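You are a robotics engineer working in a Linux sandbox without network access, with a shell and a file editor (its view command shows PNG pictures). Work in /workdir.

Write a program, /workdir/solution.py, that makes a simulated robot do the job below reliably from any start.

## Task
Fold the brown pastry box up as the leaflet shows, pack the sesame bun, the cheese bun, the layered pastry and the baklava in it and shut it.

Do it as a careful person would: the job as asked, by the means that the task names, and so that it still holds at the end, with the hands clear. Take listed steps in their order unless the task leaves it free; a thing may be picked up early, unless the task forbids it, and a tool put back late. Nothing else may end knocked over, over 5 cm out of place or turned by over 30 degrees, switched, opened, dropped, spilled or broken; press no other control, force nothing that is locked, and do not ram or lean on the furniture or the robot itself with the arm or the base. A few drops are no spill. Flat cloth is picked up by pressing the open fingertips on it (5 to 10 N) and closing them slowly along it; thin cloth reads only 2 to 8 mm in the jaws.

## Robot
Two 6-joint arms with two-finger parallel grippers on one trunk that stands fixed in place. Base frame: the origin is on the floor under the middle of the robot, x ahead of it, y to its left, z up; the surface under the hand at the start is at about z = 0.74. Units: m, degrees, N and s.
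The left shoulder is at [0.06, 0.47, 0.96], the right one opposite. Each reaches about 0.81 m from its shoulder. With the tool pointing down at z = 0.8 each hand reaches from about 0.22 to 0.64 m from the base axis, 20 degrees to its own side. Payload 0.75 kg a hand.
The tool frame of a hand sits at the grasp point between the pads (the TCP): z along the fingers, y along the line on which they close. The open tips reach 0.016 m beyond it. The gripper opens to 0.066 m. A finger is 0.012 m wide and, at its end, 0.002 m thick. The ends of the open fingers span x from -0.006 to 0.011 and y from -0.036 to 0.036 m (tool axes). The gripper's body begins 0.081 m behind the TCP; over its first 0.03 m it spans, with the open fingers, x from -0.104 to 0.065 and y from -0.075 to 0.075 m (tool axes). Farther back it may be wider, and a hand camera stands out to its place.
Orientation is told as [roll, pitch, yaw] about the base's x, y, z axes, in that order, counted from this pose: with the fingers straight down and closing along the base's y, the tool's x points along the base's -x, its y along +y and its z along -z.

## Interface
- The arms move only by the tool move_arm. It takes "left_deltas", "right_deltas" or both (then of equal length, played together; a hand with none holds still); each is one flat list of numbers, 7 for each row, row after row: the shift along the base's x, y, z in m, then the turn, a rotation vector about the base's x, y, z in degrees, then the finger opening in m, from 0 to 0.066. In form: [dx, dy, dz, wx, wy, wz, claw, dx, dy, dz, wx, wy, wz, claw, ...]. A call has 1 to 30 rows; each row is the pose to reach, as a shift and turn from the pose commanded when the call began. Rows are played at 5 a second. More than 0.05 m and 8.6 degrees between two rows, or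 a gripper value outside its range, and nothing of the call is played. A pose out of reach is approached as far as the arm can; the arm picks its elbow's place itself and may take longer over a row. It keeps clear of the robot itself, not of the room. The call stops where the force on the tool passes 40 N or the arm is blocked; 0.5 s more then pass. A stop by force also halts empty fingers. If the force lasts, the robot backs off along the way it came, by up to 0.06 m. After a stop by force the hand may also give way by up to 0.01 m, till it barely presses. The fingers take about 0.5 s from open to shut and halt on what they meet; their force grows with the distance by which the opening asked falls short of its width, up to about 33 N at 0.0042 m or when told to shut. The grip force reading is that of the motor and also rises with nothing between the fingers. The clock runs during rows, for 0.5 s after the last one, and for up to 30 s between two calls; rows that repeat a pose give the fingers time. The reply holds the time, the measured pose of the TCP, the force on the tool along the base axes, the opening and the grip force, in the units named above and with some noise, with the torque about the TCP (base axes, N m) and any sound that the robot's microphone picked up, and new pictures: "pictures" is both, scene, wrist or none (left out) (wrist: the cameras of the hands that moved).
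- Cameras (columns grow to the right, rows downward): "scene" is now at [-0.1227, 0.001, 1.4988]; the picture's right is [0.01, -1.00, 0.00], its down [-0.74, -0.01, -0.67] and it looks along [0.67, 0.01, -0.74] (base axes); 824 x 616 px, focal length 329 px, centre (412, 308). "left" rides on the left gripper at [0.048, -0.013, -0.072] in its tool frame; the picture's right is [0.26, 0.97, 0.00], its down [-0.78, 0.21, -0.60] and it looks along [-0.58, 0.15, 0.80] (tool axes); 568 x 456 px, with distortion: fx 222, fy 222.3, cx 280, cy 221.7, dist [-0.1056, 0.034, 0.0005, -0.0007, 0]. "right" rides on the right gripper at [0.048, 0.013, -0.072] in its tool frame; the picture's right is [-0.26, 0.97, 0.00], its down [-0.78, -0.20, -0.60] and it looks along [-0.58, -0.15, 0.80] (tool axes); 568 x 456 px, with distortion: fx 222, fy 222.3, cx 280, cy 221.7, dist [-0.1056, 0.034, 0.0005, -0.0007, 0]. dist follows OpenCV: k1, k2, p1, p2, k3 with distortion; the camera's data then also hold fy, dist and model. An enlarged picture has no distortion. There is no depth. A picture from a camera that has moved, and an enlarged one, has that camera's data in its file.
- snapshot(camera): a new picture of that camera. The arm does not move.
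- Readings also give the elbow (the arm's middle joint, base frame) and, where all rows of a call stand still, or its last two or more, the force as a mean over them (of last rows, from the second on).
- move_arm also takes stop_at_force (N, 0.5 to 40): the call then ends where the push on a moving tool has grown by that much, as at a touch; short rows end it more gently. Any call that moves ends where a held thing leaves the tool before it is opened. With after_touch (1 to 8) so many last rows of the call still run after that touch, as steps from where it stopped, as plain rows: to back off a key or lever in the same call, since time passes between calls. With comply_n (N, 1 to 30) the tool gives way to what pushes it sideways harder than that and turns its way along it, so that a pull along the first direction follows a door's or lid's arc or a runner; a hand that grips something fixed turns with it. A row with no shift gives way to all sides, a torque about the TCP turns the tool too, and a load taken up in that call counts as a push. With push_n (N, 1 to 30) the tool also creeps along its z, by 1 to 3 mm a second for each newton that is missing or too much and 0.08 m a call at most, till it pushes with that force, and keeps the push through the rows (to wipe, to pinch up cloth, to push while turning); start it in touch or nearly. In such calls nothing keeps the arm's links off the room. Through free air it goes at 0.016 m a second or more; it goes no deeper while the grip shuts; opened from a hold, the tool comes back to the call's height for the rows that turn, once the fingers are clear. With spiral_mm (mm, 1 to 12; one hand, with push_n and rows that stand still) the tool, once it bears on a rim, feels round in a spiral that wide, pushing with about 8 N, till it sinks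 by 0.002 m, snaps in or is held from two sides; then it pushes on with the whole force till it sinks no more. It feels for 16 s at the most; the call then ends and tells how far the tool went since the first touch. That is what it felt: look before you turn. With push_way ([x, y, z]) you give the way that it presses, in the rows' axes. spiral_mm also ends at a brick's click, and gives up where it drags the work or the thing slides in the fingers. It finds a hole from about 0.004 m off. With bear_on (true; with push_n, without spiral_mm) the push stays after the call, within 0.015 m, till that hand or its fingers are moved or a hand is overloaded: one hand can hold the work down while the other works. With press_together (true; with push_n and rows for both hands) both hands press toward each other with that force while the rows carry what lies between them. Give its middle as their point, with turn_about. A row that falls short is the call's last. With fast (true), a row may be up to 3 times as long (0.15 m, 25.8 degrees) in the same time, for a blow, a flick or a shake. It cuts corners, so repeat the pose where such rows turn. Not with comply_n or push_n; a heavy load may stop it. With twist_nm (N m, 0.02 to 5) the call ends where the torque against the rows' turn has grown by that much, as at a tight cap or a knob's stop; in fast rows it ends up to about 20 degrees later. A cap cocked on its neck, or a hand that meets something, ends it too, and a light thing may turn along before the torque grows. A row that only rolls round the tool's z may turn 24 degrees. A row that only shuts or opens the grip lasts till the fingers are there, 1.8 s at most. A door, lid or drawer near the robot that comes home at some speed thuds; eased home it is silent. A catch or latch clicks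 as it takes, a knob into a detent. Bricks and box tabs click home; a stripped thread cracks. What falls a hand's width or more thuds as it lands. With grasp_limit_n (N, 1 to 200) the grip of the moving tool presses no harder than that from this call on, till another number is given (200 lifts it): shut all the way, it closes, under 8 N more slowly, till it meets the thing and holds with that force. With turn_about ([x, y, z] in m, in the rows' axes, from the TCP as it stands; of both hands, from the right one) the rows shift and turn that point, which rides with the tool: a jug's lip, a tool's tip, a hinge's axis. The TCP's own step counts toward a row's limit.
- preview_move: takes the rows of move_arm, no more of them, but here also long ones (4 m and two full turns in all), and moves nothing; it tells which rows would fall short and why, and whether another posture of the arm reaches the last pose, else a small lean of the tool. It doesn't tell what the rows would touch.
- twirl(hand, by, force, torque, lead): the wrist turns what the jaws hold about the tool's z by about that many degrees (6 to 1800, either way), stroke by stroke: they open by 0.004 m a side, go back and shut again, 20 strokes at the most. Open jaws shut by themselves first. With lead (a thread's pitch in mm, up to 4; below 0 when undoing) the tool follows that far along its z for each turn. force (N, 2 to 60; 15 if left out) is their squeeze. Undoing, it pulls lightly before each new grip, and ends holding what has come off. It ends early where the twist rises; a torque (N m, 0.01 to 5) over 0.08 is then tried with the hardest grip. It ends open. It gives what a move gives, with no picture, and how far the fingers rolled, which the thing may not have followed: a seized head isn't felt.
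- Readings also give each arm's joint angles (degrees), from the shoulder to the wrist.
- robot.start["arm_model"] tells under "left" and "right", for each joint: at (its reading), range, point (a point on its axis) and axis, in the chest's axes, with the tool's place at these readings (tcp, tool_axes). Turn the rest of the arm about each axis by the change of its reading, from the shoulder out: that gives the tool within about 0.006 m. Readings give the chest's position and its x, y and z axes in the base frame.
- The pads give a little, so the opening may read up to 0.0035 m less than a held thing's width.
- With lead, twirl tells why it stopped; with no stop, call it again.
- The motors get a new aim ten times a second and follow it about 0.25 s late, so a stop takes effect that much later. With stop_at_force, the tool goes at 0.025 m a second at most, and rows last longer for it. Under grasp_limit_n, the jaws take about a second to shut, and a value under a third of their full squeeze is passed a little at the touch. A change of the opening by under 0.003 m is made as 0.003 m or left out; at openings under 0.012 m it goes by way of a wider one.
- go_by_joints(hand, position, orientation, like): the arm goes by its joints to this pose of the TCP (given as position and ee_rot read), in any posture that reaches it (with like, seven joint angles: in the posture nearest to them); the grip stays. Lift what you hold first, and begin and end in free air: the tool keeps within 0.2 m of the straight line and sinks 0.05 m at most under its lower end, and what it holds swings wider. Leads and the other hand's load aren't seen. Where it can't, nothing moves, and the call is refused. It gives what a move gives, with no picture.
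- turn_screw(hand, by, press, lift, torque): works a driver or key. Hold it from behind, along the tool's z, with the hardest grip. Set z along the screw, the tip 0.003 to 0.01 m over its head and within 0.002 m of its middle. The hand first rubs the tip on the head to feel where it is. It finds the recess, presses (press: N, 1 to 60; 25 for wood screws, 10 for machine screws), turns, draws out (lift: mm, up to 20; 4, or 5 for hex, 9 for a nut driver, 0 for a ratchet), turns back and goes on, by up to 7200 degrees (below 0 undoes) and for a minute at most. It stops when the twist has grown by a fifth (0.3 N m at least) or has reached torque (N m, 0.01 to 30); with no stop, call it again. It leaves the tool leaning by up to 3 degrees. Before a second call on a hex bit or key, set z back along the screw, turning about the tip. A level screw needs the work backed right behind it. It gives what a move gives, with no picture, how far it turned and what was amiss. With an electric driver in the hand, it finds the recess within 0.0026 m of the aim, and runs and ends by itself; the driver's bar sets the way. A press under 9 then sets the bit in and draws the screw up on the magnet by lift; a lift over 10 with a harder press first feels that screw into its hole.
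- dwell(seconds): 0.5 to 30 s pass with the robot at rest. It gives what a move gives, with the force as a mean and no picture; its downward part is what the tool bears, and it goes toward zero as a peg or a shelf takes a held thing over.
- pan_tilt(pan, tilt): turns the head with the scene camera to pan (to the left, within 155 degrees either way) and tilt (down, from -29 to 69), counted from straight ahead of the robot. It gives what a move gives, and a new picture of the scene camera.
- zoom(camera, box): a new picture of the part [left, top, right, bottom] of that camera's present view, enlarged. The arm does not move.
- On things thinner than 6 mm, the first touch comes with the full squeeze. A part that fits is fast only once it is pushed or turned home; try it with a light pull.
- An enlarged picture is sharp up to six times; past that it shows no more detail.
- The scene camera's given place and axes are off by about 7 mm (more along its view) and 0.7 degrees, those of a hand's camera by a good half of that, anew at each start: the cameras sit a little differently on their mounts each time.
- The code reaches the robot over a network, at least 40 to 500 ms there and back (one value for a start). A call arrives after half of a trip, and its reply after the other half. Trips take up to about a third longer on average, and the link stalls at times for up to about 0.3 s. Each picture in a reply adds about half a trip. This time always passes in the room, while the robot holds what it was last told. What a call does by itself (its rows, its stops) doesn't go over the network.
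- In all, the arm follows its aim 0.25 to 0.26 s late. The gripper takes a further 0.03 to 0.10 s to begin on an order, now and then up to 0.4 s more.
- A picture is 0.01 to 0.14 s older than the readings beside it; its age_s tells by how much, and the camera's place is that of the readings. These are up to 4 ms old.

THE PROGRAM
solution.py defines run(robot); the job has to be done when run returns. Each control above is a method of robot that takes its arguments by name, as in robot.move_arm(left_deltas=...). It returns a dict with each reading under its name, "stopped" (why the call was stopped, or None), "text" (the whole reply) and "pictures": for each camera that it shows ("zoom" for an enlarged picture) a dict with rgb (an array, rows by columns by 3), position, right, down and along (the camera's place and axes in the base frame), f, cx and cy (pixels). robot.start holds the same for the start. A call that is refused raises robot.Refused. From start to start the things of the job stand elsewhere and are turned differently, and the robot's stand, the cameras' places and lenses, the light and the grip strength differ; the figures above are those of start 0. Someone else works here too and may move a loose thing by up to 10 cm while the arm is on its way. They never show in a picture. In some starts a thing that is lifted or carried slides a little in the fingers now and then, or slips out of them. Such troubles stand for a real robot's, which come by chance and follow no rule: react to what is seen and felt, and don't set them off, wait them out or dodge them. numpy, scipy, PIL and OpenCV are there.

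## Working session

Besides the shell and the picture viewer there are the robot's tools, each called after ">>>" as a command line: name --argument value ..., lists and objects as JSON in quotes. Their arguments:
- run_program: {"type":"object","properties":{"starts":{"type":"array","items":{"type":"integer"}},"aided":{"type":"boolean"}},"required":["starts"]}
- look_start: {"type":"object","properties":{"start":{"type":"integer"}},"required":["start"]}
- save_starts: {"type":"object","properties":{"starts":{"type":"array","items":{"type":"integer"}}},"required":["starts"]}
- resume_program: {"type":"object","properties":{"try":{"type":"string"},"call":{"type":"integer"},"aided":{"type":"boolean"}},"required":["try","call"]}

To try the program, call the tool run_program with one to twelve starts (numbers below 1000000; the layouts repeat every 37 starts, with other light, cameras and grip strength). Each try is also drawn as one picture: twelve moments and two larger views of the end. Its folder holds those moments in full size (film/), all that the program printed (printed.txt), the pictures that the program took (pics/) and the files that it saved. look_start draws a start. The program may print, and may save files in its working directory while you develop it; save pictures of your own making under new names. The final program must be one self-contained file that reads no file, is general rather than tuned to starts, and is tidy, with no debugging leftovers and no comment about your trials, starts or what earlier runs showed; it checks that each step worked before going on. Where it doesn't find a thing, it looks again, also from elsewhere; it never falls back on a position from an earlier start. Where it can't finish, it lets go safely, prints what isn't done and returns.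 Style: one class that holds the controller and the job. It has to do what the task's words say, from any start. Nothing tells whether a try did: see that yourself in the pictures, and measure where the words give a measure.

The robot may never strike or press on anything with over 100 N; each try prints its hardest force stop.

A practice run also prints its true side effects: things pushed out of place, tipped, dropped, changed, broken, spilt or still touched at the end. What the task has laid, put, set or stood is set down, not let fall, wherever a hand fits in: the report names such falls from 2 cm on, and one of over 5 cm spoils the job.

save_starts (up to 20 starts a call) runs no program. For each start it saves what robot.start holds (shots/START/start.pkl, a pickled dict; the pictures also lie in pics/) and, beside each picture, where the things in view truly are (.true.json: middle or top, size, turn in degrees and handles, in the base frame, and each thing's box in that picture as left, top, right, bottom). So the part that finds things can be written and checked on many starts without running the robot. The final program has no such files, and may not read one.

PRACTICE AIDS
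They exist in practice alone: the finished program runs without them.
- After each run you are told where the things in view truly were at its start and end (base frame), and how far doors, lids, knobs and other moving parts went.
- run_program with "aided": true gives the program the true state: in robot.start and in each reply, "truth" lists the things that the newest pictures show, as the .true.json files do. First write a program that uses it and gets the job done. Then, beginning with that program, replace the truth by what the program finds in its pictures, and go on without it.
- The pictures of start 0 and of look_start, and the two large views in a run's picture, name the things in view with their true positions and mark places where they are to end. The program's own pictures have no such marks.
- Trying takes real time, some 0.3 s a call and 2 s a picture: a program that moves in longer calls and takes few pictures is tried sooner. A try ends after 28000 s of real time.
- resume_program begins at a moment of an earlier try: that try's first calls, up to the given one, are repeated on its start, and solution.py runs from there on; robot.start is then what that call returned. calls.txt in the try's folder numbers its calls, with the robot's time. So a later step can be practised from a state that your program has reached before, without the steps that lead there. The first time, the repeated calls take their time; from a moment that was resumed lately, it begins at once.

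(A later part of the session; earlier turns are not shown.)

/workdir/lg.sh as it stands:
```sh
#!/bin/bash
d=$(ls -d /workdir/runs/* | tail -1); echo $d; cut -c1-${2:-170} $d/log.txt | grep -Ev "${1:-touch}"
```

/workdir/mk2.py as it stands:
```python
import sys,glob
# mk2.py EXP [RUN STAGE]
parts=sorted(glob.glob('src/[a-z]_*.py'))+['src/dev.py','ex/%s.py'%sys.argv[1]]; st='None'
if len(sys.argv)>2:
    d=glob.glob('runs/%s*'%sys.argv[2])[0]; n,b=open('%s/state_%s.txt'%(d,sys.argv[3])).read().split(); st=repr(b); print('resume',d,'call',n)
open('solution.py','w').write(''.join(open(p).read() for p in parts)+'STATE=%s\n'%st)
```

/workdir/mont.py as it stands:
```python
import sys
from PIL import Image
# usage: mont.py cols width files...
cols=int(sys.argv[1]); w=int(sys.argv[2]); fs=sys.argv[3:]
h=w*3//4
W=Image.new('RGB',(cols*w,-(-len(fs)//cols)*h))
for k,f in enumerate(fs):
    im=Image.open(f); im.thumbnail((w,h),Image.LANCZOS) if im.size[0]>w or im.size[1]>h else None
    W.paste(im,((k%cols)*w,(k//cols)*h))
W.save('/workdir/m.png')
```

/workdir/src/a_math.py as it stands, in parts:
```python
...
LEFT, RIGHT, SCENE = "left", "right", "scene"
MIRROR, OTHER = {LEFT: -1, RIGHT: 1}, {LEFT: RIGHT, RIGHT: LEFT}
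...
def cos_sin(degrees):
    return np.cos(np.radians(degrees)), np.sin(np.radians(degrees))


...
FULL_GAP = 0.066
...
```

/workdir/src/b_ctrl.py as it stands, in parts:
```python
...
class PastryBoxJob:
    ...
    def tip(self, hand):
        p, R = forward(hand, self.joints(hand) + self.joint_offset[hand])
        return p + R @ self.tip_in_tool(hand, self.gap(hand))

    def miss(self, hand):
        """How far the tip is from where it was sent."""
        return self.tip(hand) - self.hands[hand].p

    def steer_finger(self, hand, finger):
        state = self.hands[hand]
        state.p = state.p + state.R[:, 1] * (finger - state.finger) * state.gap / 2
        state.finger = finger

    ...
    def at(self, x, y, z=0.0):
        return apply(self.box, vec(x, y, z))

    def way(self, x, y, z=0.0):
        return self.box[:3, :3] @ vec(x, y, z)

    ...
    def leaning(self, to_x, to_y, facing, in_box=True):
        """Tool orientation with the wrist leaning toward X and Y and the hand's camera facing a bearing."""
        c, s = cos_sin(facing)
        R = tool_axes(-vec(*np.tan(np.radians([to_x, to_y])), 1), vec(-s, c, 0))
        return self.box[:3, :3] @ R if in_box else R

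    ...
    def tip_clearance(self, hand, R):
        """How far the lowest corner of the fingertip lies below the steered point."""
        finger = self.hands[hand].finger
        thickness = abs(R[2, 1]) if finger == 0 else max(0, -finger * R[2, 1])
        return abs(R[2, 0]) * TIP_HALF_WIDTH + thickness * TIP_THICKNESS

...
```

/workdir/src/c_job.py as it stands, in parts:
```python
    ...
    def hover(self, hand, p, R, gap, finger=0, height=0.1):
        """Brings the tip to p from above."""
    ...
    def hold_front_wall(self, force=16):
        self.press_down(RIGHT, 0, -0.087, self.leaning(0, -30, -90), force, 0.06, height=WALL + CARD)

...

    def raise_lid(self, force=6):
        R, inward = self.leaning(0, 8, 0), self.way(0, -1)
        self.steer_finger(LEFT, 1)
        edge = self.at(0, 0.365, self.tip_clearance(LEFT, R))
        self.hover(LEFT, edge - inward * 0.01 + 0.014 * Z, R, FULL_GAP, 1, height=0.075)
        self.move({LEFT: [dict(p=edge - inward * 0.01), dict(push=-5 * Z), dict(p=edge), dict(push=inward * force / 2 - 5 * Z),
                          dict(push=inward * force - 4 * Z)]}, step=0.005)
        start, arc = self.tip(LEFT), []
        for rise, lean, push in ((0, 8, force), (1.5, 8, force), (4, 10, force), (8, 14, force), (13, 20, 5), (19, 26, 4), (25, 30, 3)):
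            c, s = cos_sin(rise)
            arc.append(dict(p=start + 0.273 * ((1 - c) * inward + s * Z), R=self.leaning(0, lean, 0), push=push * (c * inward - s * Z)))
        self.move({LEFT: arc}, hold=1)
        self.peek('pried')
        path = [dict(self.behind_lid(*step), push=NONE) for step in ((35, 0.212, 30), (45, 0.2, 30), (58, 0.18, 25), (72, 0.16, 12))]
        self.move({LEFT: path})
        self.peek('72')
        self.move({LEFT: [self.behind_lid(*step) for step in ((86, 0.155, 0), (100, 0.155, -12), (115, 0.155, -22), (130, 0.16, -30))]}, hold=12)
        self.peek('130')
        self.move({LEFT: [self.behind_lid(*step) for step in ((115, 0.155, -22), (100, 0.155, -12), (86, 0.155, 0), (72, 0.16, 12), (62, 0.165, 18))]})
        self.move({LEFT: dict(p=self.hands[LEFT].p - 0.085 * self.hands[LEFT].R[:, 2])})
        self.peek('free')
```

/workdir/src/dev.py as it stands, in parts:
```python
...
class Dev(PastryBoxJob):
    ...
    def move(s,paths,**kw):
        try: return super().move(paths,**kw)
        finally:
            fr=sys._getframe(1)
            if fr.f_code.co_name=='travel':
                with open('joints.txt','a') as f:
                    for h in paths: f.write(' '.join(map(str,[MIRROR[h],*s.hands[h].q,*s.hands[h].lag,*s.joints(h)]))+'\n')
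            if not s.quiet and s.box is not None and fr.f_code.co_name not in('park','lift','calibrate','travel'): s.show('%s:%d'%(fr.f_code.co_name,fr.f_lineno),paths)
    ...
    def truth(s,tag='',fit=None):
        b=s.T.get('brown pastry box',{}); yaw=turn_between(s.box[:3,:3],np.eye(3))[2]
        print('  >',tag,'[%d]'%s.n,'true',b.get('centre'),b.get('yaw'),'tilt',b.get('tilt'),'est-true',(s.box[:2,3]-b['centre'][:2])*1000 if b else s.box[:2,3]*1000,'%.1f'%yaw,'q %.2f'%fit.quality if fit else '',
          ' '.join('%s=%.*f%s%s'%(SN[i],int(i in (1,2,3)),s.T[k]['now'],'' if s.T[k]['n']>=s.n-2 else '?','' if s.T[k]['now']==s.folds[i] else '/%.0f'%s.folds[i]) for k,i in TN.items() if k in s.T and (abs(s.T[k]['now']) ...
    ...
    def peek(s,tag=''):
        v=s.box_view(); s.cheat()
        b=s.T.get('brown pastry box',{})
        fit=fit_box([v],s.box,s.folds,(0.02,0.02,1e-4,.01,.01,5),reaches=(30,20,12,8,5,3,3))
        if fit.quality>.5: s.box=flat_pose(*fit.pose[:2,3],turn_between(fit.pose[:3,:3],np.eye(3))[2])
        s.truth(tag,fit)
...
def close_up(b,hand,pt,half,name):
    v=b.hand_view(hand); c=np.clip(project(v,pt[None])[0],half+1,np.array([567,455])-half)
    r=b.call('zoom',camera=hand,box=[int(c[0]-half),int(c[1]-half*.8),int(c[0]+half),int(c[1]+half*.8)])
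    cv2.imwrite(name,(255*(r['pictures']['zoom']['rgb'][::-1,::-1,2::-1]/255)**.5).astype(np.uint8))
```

```bash
cd /workdir && python3 - <<'EOF'
s=open('src/c_job.py').read()
i=s.index("    def raise_lid(self")
j=s.index("        start, arc = self.tip(LEFT), []")
s=s[:i]+'''    def meet_edge(self, hand, edge, inward, R, force):
        """Sets one open finger on the table beside the card and slides it against the edge."""
        state, holder = self.hands[hand], OTHER[hand]
        finger = -int(np.sign(R[:, 1] @ inward))
        self.steer_finger(hand, finger)
        beside = edge - inward * 0.008 + self.tip_clearance(hand, R) * Z
        self.hover(hand, beside + 0.014 * Z, R, FULL_GAP, finger, height=0.075)
        self.move({hand: [dict(p=beside), dict(push=-3 * Z)]}, step=0.005, hold=1)
        state.p[2], state.lag = self.tip(hand)[2], np.zeros(6)
        holding, goal = self.hands[holder].push, state.p + inward * 0.008
        for bearing in (1.5, -1, -3):
            self.move({hand: [dict(push=-bearing * Z), dict(p=goal), dict(push=inward * force / 2 - bearing * Z)]}, step=0.004, hold=1)
            if self.miss(hand) @ inward > -0.003:
                break
        self.move({hand: dict(push=inward * force - 2 * Z), holder: dict(push=holding - inward * force / 2)}, hold=1)

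    def raise_lid(self, force=6):
        inward, holding = self.way(0, -1), self.hands[RIGHT].push
        self.meet_edge(LEFT, self.at(0, 0.365), inward, self.leaning(0, 8, 0), force)
'''+s[j:]
s=s.replace("self.move({LEFT: arc}, hold=1)\n        self.peek('pried')","self.move({LEFT: arc, RIGHT: [{}] * 4 + [dict(push=holding)]}, hold=1)\n        self.peek('pried')")
s=s.replace("((86, 0.155, 0), (100, 0.155, -12), (115, 0.155, -22), (130, 0.16, -30))","((86, 0.16, 0), (100, 0.16, 0), (115, 0.165, 0), (128, 0.165, 0))")
s=s.replace("((115, 0.155, -22), (100, 0.155, -12), (86, 0.155, 0),","((115, 0.165, 0), (100, 0.16, 0), (86, 0.16, 0),")
open('src/c_job.py','w').write(s)
EOF
python3 mk2.py d4 053 back
```

```text
resume runs/053_start7 call 228
```

>>> resume_program --try "runs/053_start7" --call 228 --aided true

```text
start 7: the program ran to its end; ended at 519 s after 18 calls; force stops 0; side effects: pastry box roll is still touched; picture: runs/055_start7/film.png
truly, at the start (base frame, m): brown pastry box middle [0.502, 0.209, 0.741], turned 5.0 degrees; sesame bun middle [0.556, -0.139, 0.759], turned 137.0 degrees; brown pastry box inside top [0.502, 0.211, 0.743], turned 5.0 degrees; cheese bun middle [0.425, -0.159, 0.759], turned 137.0 degrees; layered pastry middle [0.496, -0.083, 0.757], turned 137.0 degrees; baklava middle [0.484, -0.215, 0.756], turned 137.0 degrees; brown pastry box left front ear middle [0.401, 0.082, 0.741], turned to -0.0 degrees (shut 90.0, open 0.0); brown pastry box left side middle [0.39, 0.199, 0.741], turned to 0.0 degrees (shut 90.0, open 0.0); brown pastry box front wall middle [0.514, 0.092, 0.741], turned to -0.0 degrees (shut 90.0, open 0.0); brown pastry box wall top middle [0.517, 0.062, 0.741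], turned to -0.0 degrees (shut 90.0, open 0.0); brown pastry box inner wall middle [0.519, 0.033, 0.741], turned to -0.0 degrees (shut 90.0, open 0.0); brown pastry box left back ear middle [0.379, 0.316, 0.741], turned to 0.0 degrees (shut 90.0, open 0.0); pastry pan middle [0.49, -0.149, 0.744], turned 137.0 degrees; brown pastry box back wall middle [0.491, 0.327, 0.741], turned to -0.0 degrees (shut 90.0, open 0.0); brown pastry box right front ear middle [0.626, 0.103, 0.741], turned to -0.0 degrees (shut 90.0, open 0.0); brown pastry box right side middle [0.615, 0.22, 0.741], turned to 0.0 degrees (shut 90.0, open 0.0)
truly, at the end (base frame, m): brown pastry box middle [0.357, 0.142, 0.742], turned 0.0 degrees; brown pastry box inside top [0.357, 0.144, 0.743], turned 0.0 degrees; cheese bun middle [0.425, -0.159, 0.759], turned 137.0 degrees; layered pastry middle [0.496, -0.083, 0.757], turned 137.0 degrees; baklava middle [0.484, -0.215, 0.756], turned 137.0 degrees; brown pastry box wall top middle [0.357, 0.054, 0.795], turned to 80.4 degrees (shut 90.0, open 0.0); brown pastry box front wall middle [0.357, 0.05, 0.768], turned to 90.5 degrees (shut 90.0, open 0.0); brown pastry box inner wall middle [0.357, 0.058, 0.769], turned to 98.8 degrees (shut 90.0, open 0.0); brown pastry box left front ear middle [0.3, 0.054, 0.768], turned to 90.0 degrees (shut 90.0, open 0.0); brown pastry box left side middle [0.271, 0.142, 0.768], turned to 90.4 degrees (shut 90.0, open 0.0); brown pastry box right side middle [0.444, 0.142, 0.768], turned to 90.0 degrees (shut 90.0, open 0.0); brown pastry box left back ear middle [0.3, 0.231, 0.768], turned to 88.7 degrees (shut 90.0, open 0.0); brown pastry box right back ear middle [0.414, 0.231, 0.768], turned to 87.6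 degrees (shut 90.0, open 0.0); brown pastry box back wall middle [0.357, 0.26, 0.742], turned to -0.0 degrees (shut 90.0, open 0.0); pastry pan middle [0.49, -0.149, 0.744], turned 137.0 degrees; brown pastry box lid middle [0.357, 0.373, 0.741], turned to 0.0 degrees (shut 90.0, open 0.0)
truly, parts that move: brown pastry box left front ear turns from 90 (shut) to 0 (open) degrees: -0 at the start, -0 to 90 on the way, 90 at the end; brown pastry box left side turns from 90 (shut) to 0 (open) degrees: 0 at the start, 0 to 90.4 on the way, 90.4 at the end; brown pastry box front wall turns from 90 (shut) to 0 (open) degrees: -0 at the start, -0 to 90.5 on the way, 90.5 at the end; brown pastry box wall top turns from 90 (shut) to 0 (open) degrees: -0 at the start, -0 to 80.4 on the way, 80.4 at the end; brown pastry box inner wall turns from 90 (shut) to 0 (open) degrees: -0 at the start, -0 to 98.8 on the way, 98.8 at the end; brown pastry box left back ear turns from 90 (shut) to 0 (open) degrees: 0 at the start, 0 to 88.7 on the way, 88.7 at the end; brown pastry box back wall turns from 90 (shut) to 0 (open) degrees: -0 at the start, -0 to -0 on the way, -0 at the end; brown pastry box right front ear turns from 90 (shut) to 0 (open) degrees: -0 at the start, -0 to -0 on the way, -0 at the end
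```

```bash
cd /workdir && ./lg.sh '^shot' 190 | sed 's/est-true.* q / q /'
```

```text
/workdir/runs/055_start7
[230] hover:747 r B [ -0.5 -86.7  68.1] err [-0.5  0.3 -4.4] F [1.9 1.8 1.9] g 60.5 q [ 56  43  77  25  36 126]
[231] press_down:755 r B [  0.7 -88.4  60. ] err [ 0.7 -1.4  1.5] F [ 1.7 -1.1 21.4] g 60.5 q [ 56  44  78  25  35 125]
  > held [232] true [0.357, 0.142, 0.742] 0.0 tilt 0  q 0.83 fw=89.6 top=80.3 in=98.8 S+=90 S-=90 E+f=90? E+b=88 E-f=90 E-b=89
[234] hover:747 l B [ -2.2 374.8  10.5] err [-2.2  1.8 -3.7] F [ 0.7 -0.6  1.4] g 66.0 q [ -6  18 131  10  33 -17]
[235] meet_edge:954 l B [ -4.1 374.    2.5] err [-4.1  1.   2.2] F [-7.   0.6 18.9] g 65.8 q [ -7  20 131  11  32 -19]
[236] meet_edge:958 l B [ -0.5 361.5   3.6] err [-0.5 -3.5  1. ] F [ 1.4  3.  -2.8] g 66.0 q [ -4  20 131  11  32 -17]
[237] meet_edge:961 l B [ -0.3 361.5   3.5] err [-0.3 -3.5  1. ] F [ 2.   4.9 -2.7] g 66.0 q [ -4  20 131  11  32 -17]
[237] meet_edge:961 r B [  0.9 -88.1  59.9] err [ 0.5 -1.5  1.4] F [-0.1 -4.6 20. ] g 60.5 q [ 56  44  78  25  35 126]
[238] raise_lid:970 l B [ -0.9 330.6 123.2] err [-0.6 -5.3  4.3] F [-0.1 -0.5 -2.3] g 66.0 q [-13   4 125  28  65 -32]
[238] raise_lid:970 r B [  0.8 -88.2  59.6] err [ 0.5 -1.6  1.1] F [-0.5 -3.  20.7] g 60.5 q [ 56  44  78  25  35 125]
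  > pried [239] true [0.357, 0.142, 0.742] 0.0 tilt 0  q 0.76 fw=90.5 top=80.4 in=98.8 S+=90 S-=90 E+f=90? E+b=88? E-f=90 E-b=89
[240] raise_lid:973 l B [ -3.9 165.3 202.3] err [-3.9 -1.4  2. ] F [-3.   2.1 -0.5] g 66.0 q [ 28  -1 111   7  66  25]
  > 72 [241] true [0.357, 0.142, 0.742] 0.0 tilt 0  q 0.75 fw=90.5 top=80.4 in=98.8 S+=90 S-=90 E+f=90? E+b=88 E-f=90 E-b=89
[242] raise_lid:975 l B [ -3.2  -9.1 190.7] err [-3.2 -0.2  5.2] F [-1.7  4.2  0.2] g 66.0 q [53 25 76 -5 79 54]
  > 130 [243] true [0.357, 0.142, 0.742] 0.0 tilt 0  q 0.77 fw=90.5 top=80.4 in=98.8 S+=90 S-=90 E+f=90? E+b=88 E-f=90 E-b=89
[244] raise_lid:977 l B [ -1.9 201.9 194.9] err [-1.9 -0.3  6.1] F [ 3.7 -1.4  0.4] g 66.0 q [ 19  -5 117  15  63  11]
[245] raise_lid:978 l B [ -4.  228.8 274.3] err [-4.   0.3  4.7] F [ 1.3 -0.9 -1.6] g 66.0 q [ 14 -10 107  13  80  12]
  > free [246] true [0.357, 0.142, 0.742] 0.0 tilt 0  q 0.78 fw=90.5 top=80.4 in=98.8 S+=90 S-=90 E+f=90? E+b=88 E-f=90 E-b=89
===== wings call 246 t 518.6
```

```bash
cd /workdir && cat > ex/d5.py <<'EOF'
def experiment(b):
    b.quiet=False
    b.hold_front_wall(); b.peek('held')
    inward=b.way(0,-1); force=6
    b.meet_edge(LEFT, b.at(0, 0.365), inward, b.leaning(0, 8, 0), force)
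    close_up(b,LEFT,b.tip(LEFT),50,'cu1.png'); b.truth()
    start=b.tip(LEFT)
    for k,dz in enumerate((0,.002,.004,.008,.016)):
        b.move({LEFT:dict(p=start+dz*Z,push=inward*force)},hold=1)
        close_up(b,LEFT,b.tip(LEFT),50,'cu%d.png'%(k+2)); b.truth()
EOF
python3 mk2.py d5 053 back
```

```text
resume runs/053_start7 call 228
```

>>> resume_program --try "runs/053_start7" --call 228 --aided true

```text
start 7: the program ran to its end; ended at 514 s after 26 calls; force stops 0; side effects: pastry box roll is still touched; pastry box flap is still touched; picture: runs/056_start7/film.png
truly, at the start (base frame, m): brown pastry box middle [0.502, 0.209, 0.741], turned 5.0 degrees; sesame bun middle [0.556, -0.139, 0.759], turned 137.0 degrees; brown pastry box inside top [0.502, 0.211, 0.743], turned 5.0 degrees; cheese bun middle [0.425, -0.159, 0.759], turned 137.0 degrees; layered pastry middle [0.496, -0.083, 0.757], turned 137.0 degrees; baklava middle [0.484, -0.215, 0.756], turned 137.0 degrees; brown pastry box left front ear middle [0.401, 0.082, 0.741], turned to -0.0 degrees (shut 90.0, open 0.0); brown pastry box left side middle [0.39, 0.199, 0.741], turned to 0.0 degrees (shut 90.0, open 0.0); brown pastry box front wall middle [0.514, 0.092, 0.741], turned to -0.0 degrees (shut 90.0, open 0.0); brown pastry box wall top middle [0.517, 0.062, 0.741], turned to -0.0 degrees (shut 90.0, open 0.0); brown pastry box inner wall middle [0.519, 0.033, 0.741], turned to -0.0 degrees (shut 90.0, open 0.0); brown pastry box left back ear middle [0.379, 0.316, 0.741], turned to 0.0 degrees (shut 90.0, open 0.0); pastry pan middle [0.49, -0.149, 0.744], turned 137.0 degrees; brown pastry box back wall middle [0.491, 0.327, 0.741], turned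 to -0.0 degrees (shut 90.0, open 0.0); brown pastry box right front ear middle [0.626, 0.103, 0.741], turned to -0.0 degrees (shut 90.0, open 0.0); brown pastry box right side middle [0.615, 0.22, 0.741], turned to 0.0 degrees (shut 90.0, open 0.0)
truly, at the end (base frame, m): brown pastry box middle [0.357, 0.143, 0.741], turned 0.0 degrees; brown pastry box inside top [0.357, 0.144, 0.743], turned 0.0 degrees; cheese bun middle [0.425, -0.159, 0.759], turned 137.0 degrees; layered pastry middle [0.496, -0.083, 0.757], turned 137.0 degrees; baklava middle [0.484, -0.215, 0.756], turned 137.0 degrees; brown pastry box wall top middle [0.358, 0.055, 0.795], turned to 80.4 degrees (shut 90.0, open 0.0); brown pastry box lid flap middle [0.355, 0.482, 0.757], turned to 1.9 degrees (shut 90.0, open 0.0); brown pastry box front wall middle [0.358, 0.051, 0.768], turned to 90.5 degrees (shut 90.0, open 0.0); brown pastry box inner wall middle [0.358, 0.058, 0.769], turned to 98.8 degrees (shut 90.0, open 0.0); brown pastry box lid middle [0.356, 0.374, 0.749], turned to 3.4 degrees (shut 90.0, open 0.0); brown pastry box left side middle [0.271, 0.142, 0.768], turned to 90.4 degrees (shut 90.0, open 0.0); brown pastry box right side middle [0.444, 0.143, 0.768], turned to 90.0 degrees (shut 90.0, open 0.0); brown pastry box right lid wing middle [0.459, 0.378, 0.749], turned to 0.1 degrees (shut 90.0, open 0.0); brown pastry box left lid wing middle [0.253, 0.377, 0.749], turned to 0.0 degrees (shut 90.0, open 0.0); brown pastry box left back ear middle [0.3, 0.231, 0.768], turned to 88.7 degrees (shut 90.0, open 0.0); brown pastry box right back ear middle [0.414, 0.232, 0.768], turned to 87.7 degrees (shut 90.0, open 0.0)
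truly, parts that move: brown pastry box left front ear turns from 90 (shut) to 0 (open) degrees: -0 at the start, -0 to 90.1 on the way, 90.1 at the end; brown pastry box left side turns from 90 (shut) to 0 (open) degrees: 0 at the start, 0 to 90.4 on the way, 90.4 at the end; brown pastry box front wall turns from 90 (shut) to 0 (open) degrees: -0 at the start, -0 to 90.5 on the way, 90.5 at the end; brown pastry box wall top turns from 90 (shut) to 0 (open) degrees: -0 at the start, -0 to 80.4 on the way, 80.4 at the end; brown pastry box inner wall turns from 90 (shut) to 0 (open) degrees: -0 at the start, -0 to 98.8 on the way, 98.8 at the end; brown pastry box left back ear turns from 90 (shut) to 0 (open) degrees: 0 at the start, 0 to 88.7 on the way, 88.7 at the end; brown pastry box back wall turns from 90 (shut) to 0 (open) degrees: -0 at the start, -0 to -0 on the way, -0 at the end; brown pastry box right front ear turns from 90 (shut) to 0 (open) degrees: -0 at the start, -0 to -0 on the way, -0 at the end
```

```bash
cd /workdir && ./lg.sh '^shot' 190 | sed 's/est-true.* q / q /' | tail -14;  d=$(ls -d runs/* | tail -1); python3 mont.py 3 450 $d/cu*.png
```

```text
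[236] meet_edge:958 l B [  0.6 361.9   4.2] err [ 0.6 -3.1  1.7] F [ 2.   2.3 -2.8] g 66.0 q [ -4  20 131  12  32 -17]
[237] meet_edge:961 l B [  0.5 361.7   4.4] err [ 0.5 -3.3  1.9] F [ 0.4  5.4 -2.1] g 66.0 q [ -4  20 131  11  32 -17]
[237] meet_edge:961 r B [ -0.6 -87.4  59.6] err [-0.8 -0.3  1.1] F [-1.4 -6.1 21.8] g 60.5 q [ 56  44  77  25  35 125]
  >  [239] true [0.357, 0.143, 0.741] 0.0 tilt 0 est-true [ 1.4 -2. ] -0.5  fw=90.5/90 top=80.3 in=98.8 S+=90 S-=90 E+f=90? E+b=88 E-f=90/90 E-b=89
[240] experiment:1063 l B [  0.3 361.3   6.7] err [-0.2 -0.4  2.3] F [ 0.8  8.4 -3.9] g 66.0 q [ -4  19 131  11  33 -17]
  >  [242] true [0.357, 0.143, 0.741] 0.0 tilt 0 est-true [ 1.4 -2. ] -0.5  fw=90.5/90 top=80.3 in=98.8? S+=90 S-=90 E+f=90? E+b=88 E-f=90?/90 E-b=89
[243] experiment:1063 l B [  0.4 361.3   8.3] err [-0.1 -0.4  1.9] F [ 1.4  6.8 -2.7] g 66.0 q [ -4  19 131  11  33 -17]
  >  [245] true [0.357, 0.143, 0.741] 0.0 tilt 0 est-true [ 1.4 -2. ] -0.5  fw=90.5/90 top=80.3 in=98.8? S+=90 S-=90 E+f=90? E+b=88 E-f=90?/90 E-b=89
[246] experiment:1063 l B [  0.5 361.   10.3] err [-0.  -0.7  1.9] F [ 0.   8.2 -3.1] g 66.0 q [ -4  19 131  11  33 -16]
  >  [248] true [0.357, 0.143, 0.741] 0.0 tilt 0 est-true [ 1.4 -2. ] -0.5  fw=90.5/90 top=80.3 in=98.8? lid=1/0 flap=1/-0 S+=90 S-=90 E+f=90? E+b=88 E-f=90?/90 E-b=89
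[249] experiment:1063 l B [  1.1 360.9  14.9] err [ 0.5 -0.8  2.5] F [ 1.6  7.1 -3.2] g 66.0 q [ -4  18 131  10  34 -15]
  >  [251] true [0.357, 0.143, 0.741] 0.0 tilt 0 est-true [ 1.4 -2. ] -0.5  fw=90.5/90 top=80.4/80 in=98.8? lid=2/0 flap=1/-0 S+=90 S-=90 E+f=90? E+b=88 E-f=90?/90 E-b=89
[252] experiment:1063 l B [  1.2 360.3  23.1] err [ 0.7 -1.4  2.6] F [ 0.3  6.7 -3.1] g 66.0 q [ -4  16 131  10  35 -15]
  >  [254] true [0.357, 0.143, 0.741] 0.0 tilt 0 est-true [ 1.4 -2. ] -0.5  fw=90.5/90 top=80.4/80 in=98.8? lid=3/0 flap=2/-0 S+=90 S-=90 E+f=90? E+b=88 E-f=90?/90 E-b=89
```

View /workdir/m.png

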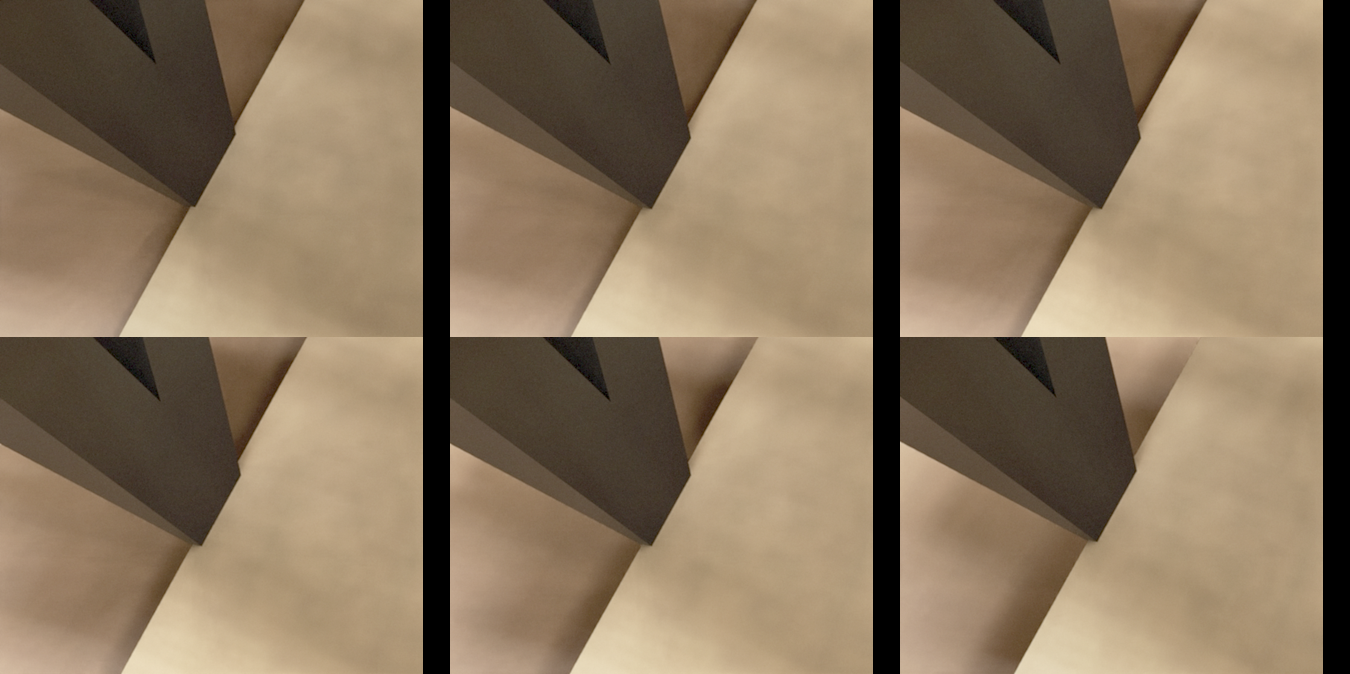

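```bash
cd /workdir && python3 - <<'EOF'
s=open('src/c_job.py').read()
i=s.index("        holding, goal = self.hands[holder].push, state.p + inward * 0.008")
j=s.index("    def raise_lid(self")
s=s[:i]+'''        holding, goal = self.hands[holder].push, state.p + inward * 0.008
        for bearing in (3, 0.5, -2):
            self.move({hand: [dict(push=-bearing * Z), dict(p=goal), dict(push=inward * 4 - bearing * Z)]}, step=0.004, hold=1)
            if self.miss(hand) @ inward > -0.003:
                break
        state.p += inward * (self.miss(hand) @ inward)
        self.move({hand: [dict(push=inward * 2 - 4 * Z), dict(push=inward * 2 - 9 * Z), {}, dict(push=inward * force - 9 * Z)],
                   holder: [{}, {}, {}, dict(push=holding - inward * force / 2)]}, hold=1)

'''+s[j:]
open('src/c_job.py','w').write(s)
EOF
cat > ex/d5.py <<'EOF'
def experiment(b):
    b.quiet=False
    b.hold_front_wall(); b.peek('held')
    inward=b.way(0,-1); holding=b.hands[RIGHT].push
    for force in (3.5,):
        b.meet_edge(LEFT, b.at(0, 0.365), inward, b.leaning(0, 8, 0), force)
        start=b.tip(LEFT); b.move({RIGHT:dict(push=holding)})
        for k,rs in enumerate(((0,1,2.5,5),(7.5,10),(13,16),(20,24),(28,32),(36,40))):
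            arc=[]
            for rise in rs:
                c,s=cos_sin(rise); arc.append(dict(p=start + 0.272 * ((1 - c) * inward + s * Z),R=b.leaning(0,8+rise*.6,0),push=force*(c*inward-s*Z)))
            b.move({LEFT:arc})
            close_up(b,LEFT,b.tip(LEFT),50,'cu%d.png'%(k+1)); b.truth()
EOF
python3 mk2.py d5 053 back
```

```text
resume runs/053_start7 call 228
```

>>> resume_program --try "runs/053_start7" --call 228 --aided true

```text
start 7: the program ran to its end; ended at 517 s after 28 calls; force stops 0; side effects: pastry box roll is still touched; picture: runs/057_start7/film.png
truly, at the start (base frame, m): brown pastry box middle [0.502, 0.209, 0.741], turned 5.0 degrees; sesame bun middle [0.556, -0.139, 0.759], turned 137.0 degrees; brown pastry box inside top [0.502, 0.211, 0.743], turned 5.0 degrees; cheese bun middle [0.425, -0.159, 0.759], turned 137.0 degrees; layered pastry middle [0.496, -0.083, 0.757], turned 137.0 degrees; baklava middle [0.484, -0.215, 0.756], turned 137.0 degrees; brown pastry box left front ear middle [0.401, 0.082, 0.741], turned to -0.0 degrees (shut 90.0, open 0.0); brown pastry box left side middle [0.39, 0.199, 0.741], turned to 0.0 degrees (shut 90.0, open 0.0); brown pastry box front wall middle [0.514, 0.092, 0.741], turned to -0.0 degrees (shut 90.0, open 0.0); brown pastry box wall top middle [0.517, 0.062, 0.741], turned to -0.0 degrees (shut 90.0, open 0.0); brown pastry box inner wall middle [0.519, 0.033, 0.741], turned to -0.0 degrees (shut 90.0, open 0.0); brown pastry box left back ear middle [0.379, 0.316, 0.741], turned to 0.0 degrees (shut 90.0, open 0.0); pastry pan middle [0.49, -0.149, 0.744], turned 137.0 degrees; brown pastry box back wall middle [0.491, 0.327, 0.741], turned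 to -0.0 degrees (shut 90.0, open 0.0); brown pastry box right front ear middle [0.626, 0.103, 0.741], turned to -0.0 degrees (shut 90.0, open 0.0); brown pastry box right side middle [0.615, 0.22, 0.741], turned to 0.0 degrees (shut 90.0, open 0.0)
truly, at the end (base frame, m): brown pastry box middle [0.357, 0.143, 0.741], turned 0.0 degrees; sesame bun middle [0.556, -0.139, 0.759], turned 137.0 degrees; brown pastry box inside top [0.357, 0.144, 0.743], turned 0.0 degrees; cheese bun middle [0.425, -0.159, 0.759], turned 137.0 degrees; layered pastry middle [0.496, -0.083, 0.757], turned 137.0 degrees; baklava middle [0.484, -0.215, 0.756], turned 137.0 degrees; brown pastry box wall top middle [0.358, 0.055, 0.795], turned to 80.4 degrees (shut 90.0, open 0.0); brown pastry box front wall middle [0.358, 0.051, 0.768], turned to 90.5 degrees (shut 90.0, open 0.0); brown pastry box inner wall middle [0.358, 0.058, 0.769], turned to 98.8 degrees (shut 90.0, open 0.0); brown pastry box left front ear middle [0.301, 0.054, 0.768], turned to 90.0 degrees (shut 90.0, open 0.0); brown pastry box left side middle [0.271, 0.142, 0.768], turned to 90.4 degrees (shut 90.0, open 0.0); brown pastry box right side middle [0.444, 0.143, 0.768], turned to 90.0 degrees (shut 90.0, open 0.0); brown pastry box left back ear middle [0.299, 0.231, 0.768], turned to 88.7 degrees (shut 90.0, open 0.0); brown pastry box right back ear middle [0.414, 0.233, 0.768], turned to 87.7 degrees (shut 90.0, open 0.0); brown pastry box lid middle [0.355, 0.374, 0.742], turned to 0.0 degrees (shut 90.0, open 0.0); brown pastry box lid flap middle [0.354, 0.482, 0.742], turned to -0.0 degrees (shut 90.0, open 0.0)
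truly, parts that move: brown pastry box left front ear turns from 90 (shut) to 0 (open) degrees: -0 at the start, -0 to 90 on the way, 90 at the end; brown pastry box left side turns from 90 (shut) to 0 (open) degrees: 0 at the start, 0 to 90.4 on the way, 90.4 at the end; brown pastry box front wall turns from 90 (shut) to 0 (open) degrees: -0 at the start, -0 to 90.5 on the way, 90.5 at the end; brown pastry box wall top turns from 90 (shut) to 0 (open) degrees: -0 at the start, -0 to 80.4 on the way, 80.4 at the end; brown pastry box inner wall turns from 90 (shut) to 0 (open) degrees: -0 at the start, -0 to 98.8 on the way, 98.8 at the end; brown pastry box left back ear turns from 90 (shut) to 0 (open) degrees: 0 at the start, 0 to 88.7 on the way, 88.7 at the end; brown pastry box back wall turns from 90 (shut) to 0 (open) degrees: -0 at the start, -0 to -0 on the way, -0 at the end; brown pastry box right front ear turns from 90 (shut) to 0 (open) degrees: -0 at the start, -0 to 90 on the way, 90 at the end
```

```bash
cd /workdir && ./lg.sh '^shot| r B ' 190 | sed 's/est-true.* q / q /; s/true.*in=[0-9.?]*//; s/S+=.*//' | tail -19;  d=$(ls -d runs/* | tail -1); python3 mont.py 3 400 $d/cu*.png
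```

```text
/workdir/runs/057_start7
  > held [232]  
[234] hover:747 l B [ -3.6 374.2  10.2] err [-3.6  1.2 -4.1] F [-0.2 -0.8  1.5] g 66.0 q [ -6  19 131  10  34 -17]
[235] meet_edge:954 l B [ -2.6 373.6   2.5] err [-2.6  0.6  2.2] F [-4.   0.5 16.1] g 65.8 q [ -7  20 131  11  32 -18]
[236] meet_edge:958 l B [  0.9 361.8   4.1] err [ 0.9 -3.2  1.6] F [ 3.   2.9 -2.4] g 66.0 q [ -4  20 131  12  32 -17]
[237] meet_edge:962 l B [  0.3 361.7   3.9] err [ 0.3 -0.2  1.5] F [ 0.8  4.5 -0.2] g 66.0 q [ -4  20 131  11  31 -17]
[239] experiment:1068 l B [  3.5 354.1  30.6] err [ 3.1 -6.5  3. ] F [ 0.3 -0.6 -3.5] g 66.0 q [ -5  15 130  14  38 -20]
  >  [241]  
[242] experiment:1068 l B [  3.3 350.9  55.6] err [ 2.9 -6.7  4.4] F [-0.2 -0.8 -2.5] g 66.0 q [ -7  11 129  17  44 -22]
  >  [244]  
[245] experiment:1068 l B [  2.5 345.2  83.5] err [ 2.1 -5.9  4.6] F [ 0.5 -0.9 -3.5] g 66.0 q [ -8   7 128  19  51 -24]
  >  [247]  
[248] experiment:1068 l B [  1.8 332.5 119.7] err [ 1.5 -5.6  5.1] F [ 0.4 -0.4 -2.7] g 66.0 q [ -9   3 126  22  59 -24]
  >  [250]  
[251] experiment:1068 l B [  0.8 315.2 152.3] err [ 0.4 -5.2  4.2] F [ 0.2 -0.2 -1.5] g 66.0 q [ -9  -1 124  26  66 -23]
  >  [253]  
[254] experiment:1068 l B [ -1.  292.9 182.4] err [-1.3 -5.1  3.6] F [ 0.4  0.  -1.9] g 66.0 q [ -8  -3 122  29  72 -22]
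  >  [256]  
```

View /workdir/m.png

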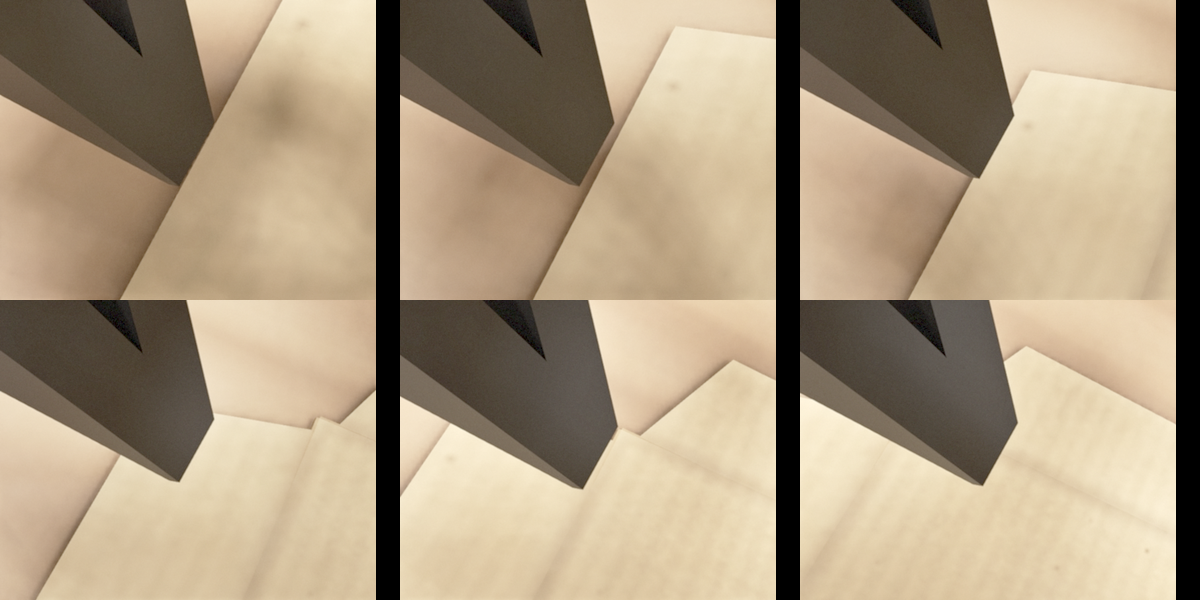

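```bash
cd /workdir && python3 - <<'EOF'
s=open('src/c_job.py').read()
s=s.replace('''        self.move({hand: [dict(push=inward * 2 - 4 * Z), dict(push=inward * 2 - 9 * Z), {}, dict(push=inward * force - 9 * Z)],
''','''        self.move({hand: [dict(push=inward * 2), dict(p=state.p - 0.003 * Z), {}, dict(push=inward * force)],
''')
open('src/c_job.py','w').write(s)
EOF
cat > ex/d5.py <<'EOF'
def experiment(b):
    b.quiet=False
    b.hold_front_wall(); b.peek('held')
    inward=b.way(0,-1); holding=b.hands[RIGHT].push
    for force in (4,):
        b.meet_edge(LEFT, b.at(0, 0.365), inward, b.leaning(0, 8, 0), force)
        start=b.tip(LEFT); b.move({RIGHT:dict(push=holding)})
        for k,rs in enumerate(((0,1,),(2.5,),(5,),(7.5,10),(13,16),(20,24),(28,32),(36,40))):
            arc=[]
            for rise in rs:
                c,s=cos_sin(rise); arc.append(dict(p=start + 0.272 * ((1 - c) * inward + s * Z),R=b.leaning(0,8+max(rise-10,0)*.6,0),push=force*(c*inward-s*Z)))
            b.move({LEFT:arc})
            close_up(b,LEFT,b.tip(LEFT),50,'cu%d.png'%(k+1)); b.truth()
EOF
python3 mk2.py d5 053 back
```

```text
resume runs/053_start7 call 228
```

>>> resume_program --try "runs/053_start7" --call 228 --aided true

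```text
start 7: the program ran to its end; ended at 519 s after 34 calls; force stops 0; side effects: pastry box roll is still touched; picture: runs/058_start7/film.png
truly, at the start (base frame, m): brown pastry box middle [0.502, 0.209, 0.741], turned 5.0 degrees; sesame bun middle [0.556, -0.139, 0.759], turned 137.0 degrees; brown pastry box inside top [0.502, 0.211, 0.743], turned 5.0 degrees; cheese bun middle [0.425, -0.159, 0.759], turned 137.0 degrees; layered pastry middle [0.496, -0.083, 0.757], turned 137.0 degrees; baklava middle [0.484, -0.215, 0.756], turned 137.0 degrees; brown pastry box left front ear middle [0.401, 0.082, 0.741], turned to -0.0 degrees (shut 90.0, open 0.0); brown pastry box left side middle [0.39, 0.199, 0.741], turned to 0.0 degrees (shut 90.0, open 0.0); brown pastry box front wall middle [0.514, 0.092, 0.741], turned to -0.0 degrees (shut 90.0, open 0.0); brown pastry box wall top middle [0.517, 0.062, 0.741], turned to -0.0 degrees (shut 90.0, open 0.0); brown pastry box inner wall middle [0.519, 0.033, 0.741], turned to -0.0 degrees (shut 90.0, open 0.0); brown pastry box left back ear middle [0.379, 0.316, 0.741], turned to 0.0 degrees (shut 90.0, open 0.0); pastry pan middle [0.49, -0.149, 0.744], turned 137.0 degrees; brown pastry box back wall middle [0.491, 0.327, 0.741], turned to -0.0 degrees (shut 90.0, open 0.0); brown pastry box right front ear middle [0.626, 0.103, 0.741], turned to -0.0 degrees (shut 90.0, open 0.0); brown pastry box right side middle [0.615, 0.22, 0.741], turned to 0.0 degrees (shut 90.0, open 0.0)
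truly, at the end (base frame, m): brown pastry box middle [0.357, 0.142, 0.742], turned 0.0 degrees; sesame bun middle [0.556, -0.139, 0.759], turned 137.0 degrees; brown pastry box inside top [0.357, 0.144, 0.743], turned 0.0 degrees; cheese bun middle [0.425, -0.159, 0.759], turned 137.0 degrees; layered pastry middle [0.496, -0.083, 0.757], turned 137.0 degrees; baklava middle [0.484, -0.215, 0.756], turned 137.0 degrees; brown pastry box wall top middle [0.357, 0.054, 0.795], turned to 80.4 degrees (shut 90.0, open 0.0); brown pastry box front wall middle [0.357, 0.05, 0.768], turned to 89.6 degrees (shut 90.0, open 0.0); brown pastry box inner wall middle [0.357, 0.057, 0.769], turned to 98.7 degrees (shut 90.0, open 0.0); brown pastry box left front ear middle [0.3, 0.054, 0.768], turned to 89.6 degrees (shut 90.0, open 0.0); brown pastry box right front ear middle [0.414, 0.054, 0.768], turned to 89.6 degrees (shut 90.0, open 0.0); brown pastry box left side middle [0.271, 0.142, 0.768], turned to 90.4 degrees (shut 90.0, open 0.0); brown pastry box right side middle [0.444, 0.142, 0.768], turned to 90.0 degrees (shut 90.0, open 0.0); brown pastry box left back ear middle [0.3, 0.231, 0.768], turned to 88.7 degrees (shut 90.0, open 0.0); brown pastry box right back ear middle [0.414, 0.231, 0.768], turned to 87.6 degrees (shut 90.0, open 0.0); brown pastry box lid middle [0.357, 0.373, 0.741], turned to 0.0 degrees (shut 90.0, open 0.0)
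truly, parts that move: brown pastry box left front ear turns from 90 (shut) to 0 (open) degrees: -0 at the start, -0 to 89.6 on the way, 89.6 at the end; brown pastry box left side turns from 90 (shut) to 0 (open) degrees: 0 at the start, 0 to 90.4 on the way, 90.4 at the end; brown pastry box front wall turns from 90 (shut) to 0 (open) degrees: -0 at the start, -0 to 90 on the way, 89.6 at the end; brown pastry box wall top turns from 90 (shut) to 0 (open) degrees: -0 at the start, -0 to 80.4 on the way, 80.4 at the end; brown pastry box inner wall turns from 90 (shut) to 0 (open) degrees: -0 at the start, -0 to 98.8 on the way, 98.7 at the end; brown pastry box left back ear turns from 90 (shut) to 0 (open) degrees: 0 at the start, 0 to 88.7 on the way, 88.7 at the end; brown pastry box back wall turns from 90 (shut) to 0 (open) degrees: -0 at the start, -0 to -0 on the way, -0 at the end; brown pastry box right front ear turns from 90 (shut) to 0 (open) degrees: -0 at the start, -0 to 89.6 on the way, 89.6 at the end
```

```bash
cd /workdir && ./lg.sh '^shot| r B ' 190 | sed -E 's/true.* in=[0-9.?]*//; s/S\+=.*//' | tail -20;  d=$(ls -d runs/* | tail -1); python3 mont.py 4 300 $d/cu*.png
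```

```text
[234] hover:747 l B [ -2.1 374.8  10.8] err [-2.1  1.8 -3.5] F [0.6 0.3 1.5] g 66.0 q [ -6  18 131  10  33 -17]
[235] meet_edge:954 l B [ -4.7 373.2   2.4] err [-4.7  0.2  2.1] F [-6.4  0.7 19.3] g 65.8 q [ -6  20 131  11  33 -18]
[236] meet_edge:958 l B [ -1.2 361.6   3. ] err [-1.2 -3.4  0.6] F [ 2.   2.6 -2.8] g 66.0 q [ -4  20 131  11  32 -17]
[237] meet_edge:962 l B [  0.1 362.1   2.5] err [0.1 0.5 3.1] F [-5.2  5.9 20.4] g 66.0 q [ -4  20 131  11  32 -17]
[239] experiment:1068 l B [ -0.  361.5   8.9] err [-0.1 -0.5  1.7] F [ 2.4  4.  -2.3] g 66.0 q [ -4  19 131  11  33 -16]
  >  [241]  lid=1/0 
[242] experiment:1068 l B [ -0.5 361.1  16.2] err [-0.6 -0.7  1.9] F [ 2.1  5.1 -2.9] g 66.0 q [ -4  17 131  10  34 -16]
  >  [244]  lid=2/0 
[245] experiment:1068 l B [ -0.4 360.   28.3] err [-0.5 -1.   2.1] F [ 0.1  4.  -2.9] g 66.0 q [ -4  15 131  10  36 -15]
  >  [247]  lid=4/0 
[248] experiment:1068 l B [  0.9 356.4  52.8] err [ 0.8 -1.5  3.1] F [-1.3  3.4 -3.3] g 66.0 q [ -3  11 130   8  41 -12]
  >  [250]  lid=6/0 
[251] experiment:1068 l B [  1.4 349.2  81.1] err [ 1.4 -2.3  3.6] F [-0.1  3.2 -1.7] g 66.0 q [ -4   7 129  11  48 -15]
  >  [253]  lid=10/0 flap=1/-0 
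[254] experiment:1068 l B [ -0.3 333.4 116.2] err [-0.4 -5.2  3.1] F [-0.   0.1 -1.6] g 66.0 q [ -5   2 127  16  56 -17]
  >  [256] /99 
[257] experiment:1068 l B [ -1.1 315.4 150.5] err [-1.2 -5.4  3.9] F [-0.3  0.6 -3.2] g 66.0 q [ -5  -2 124  20  64 -17]
  >  [259] /99 
[260] experiment:1068 l B [ -2.3 292.4 180.7] err [-2.3 -6.   3.4] F [ 0.5  0.5 -3.2] g 66.0 q [ -4  -4 122  24  70 -16]
  >  [262] /99 
```

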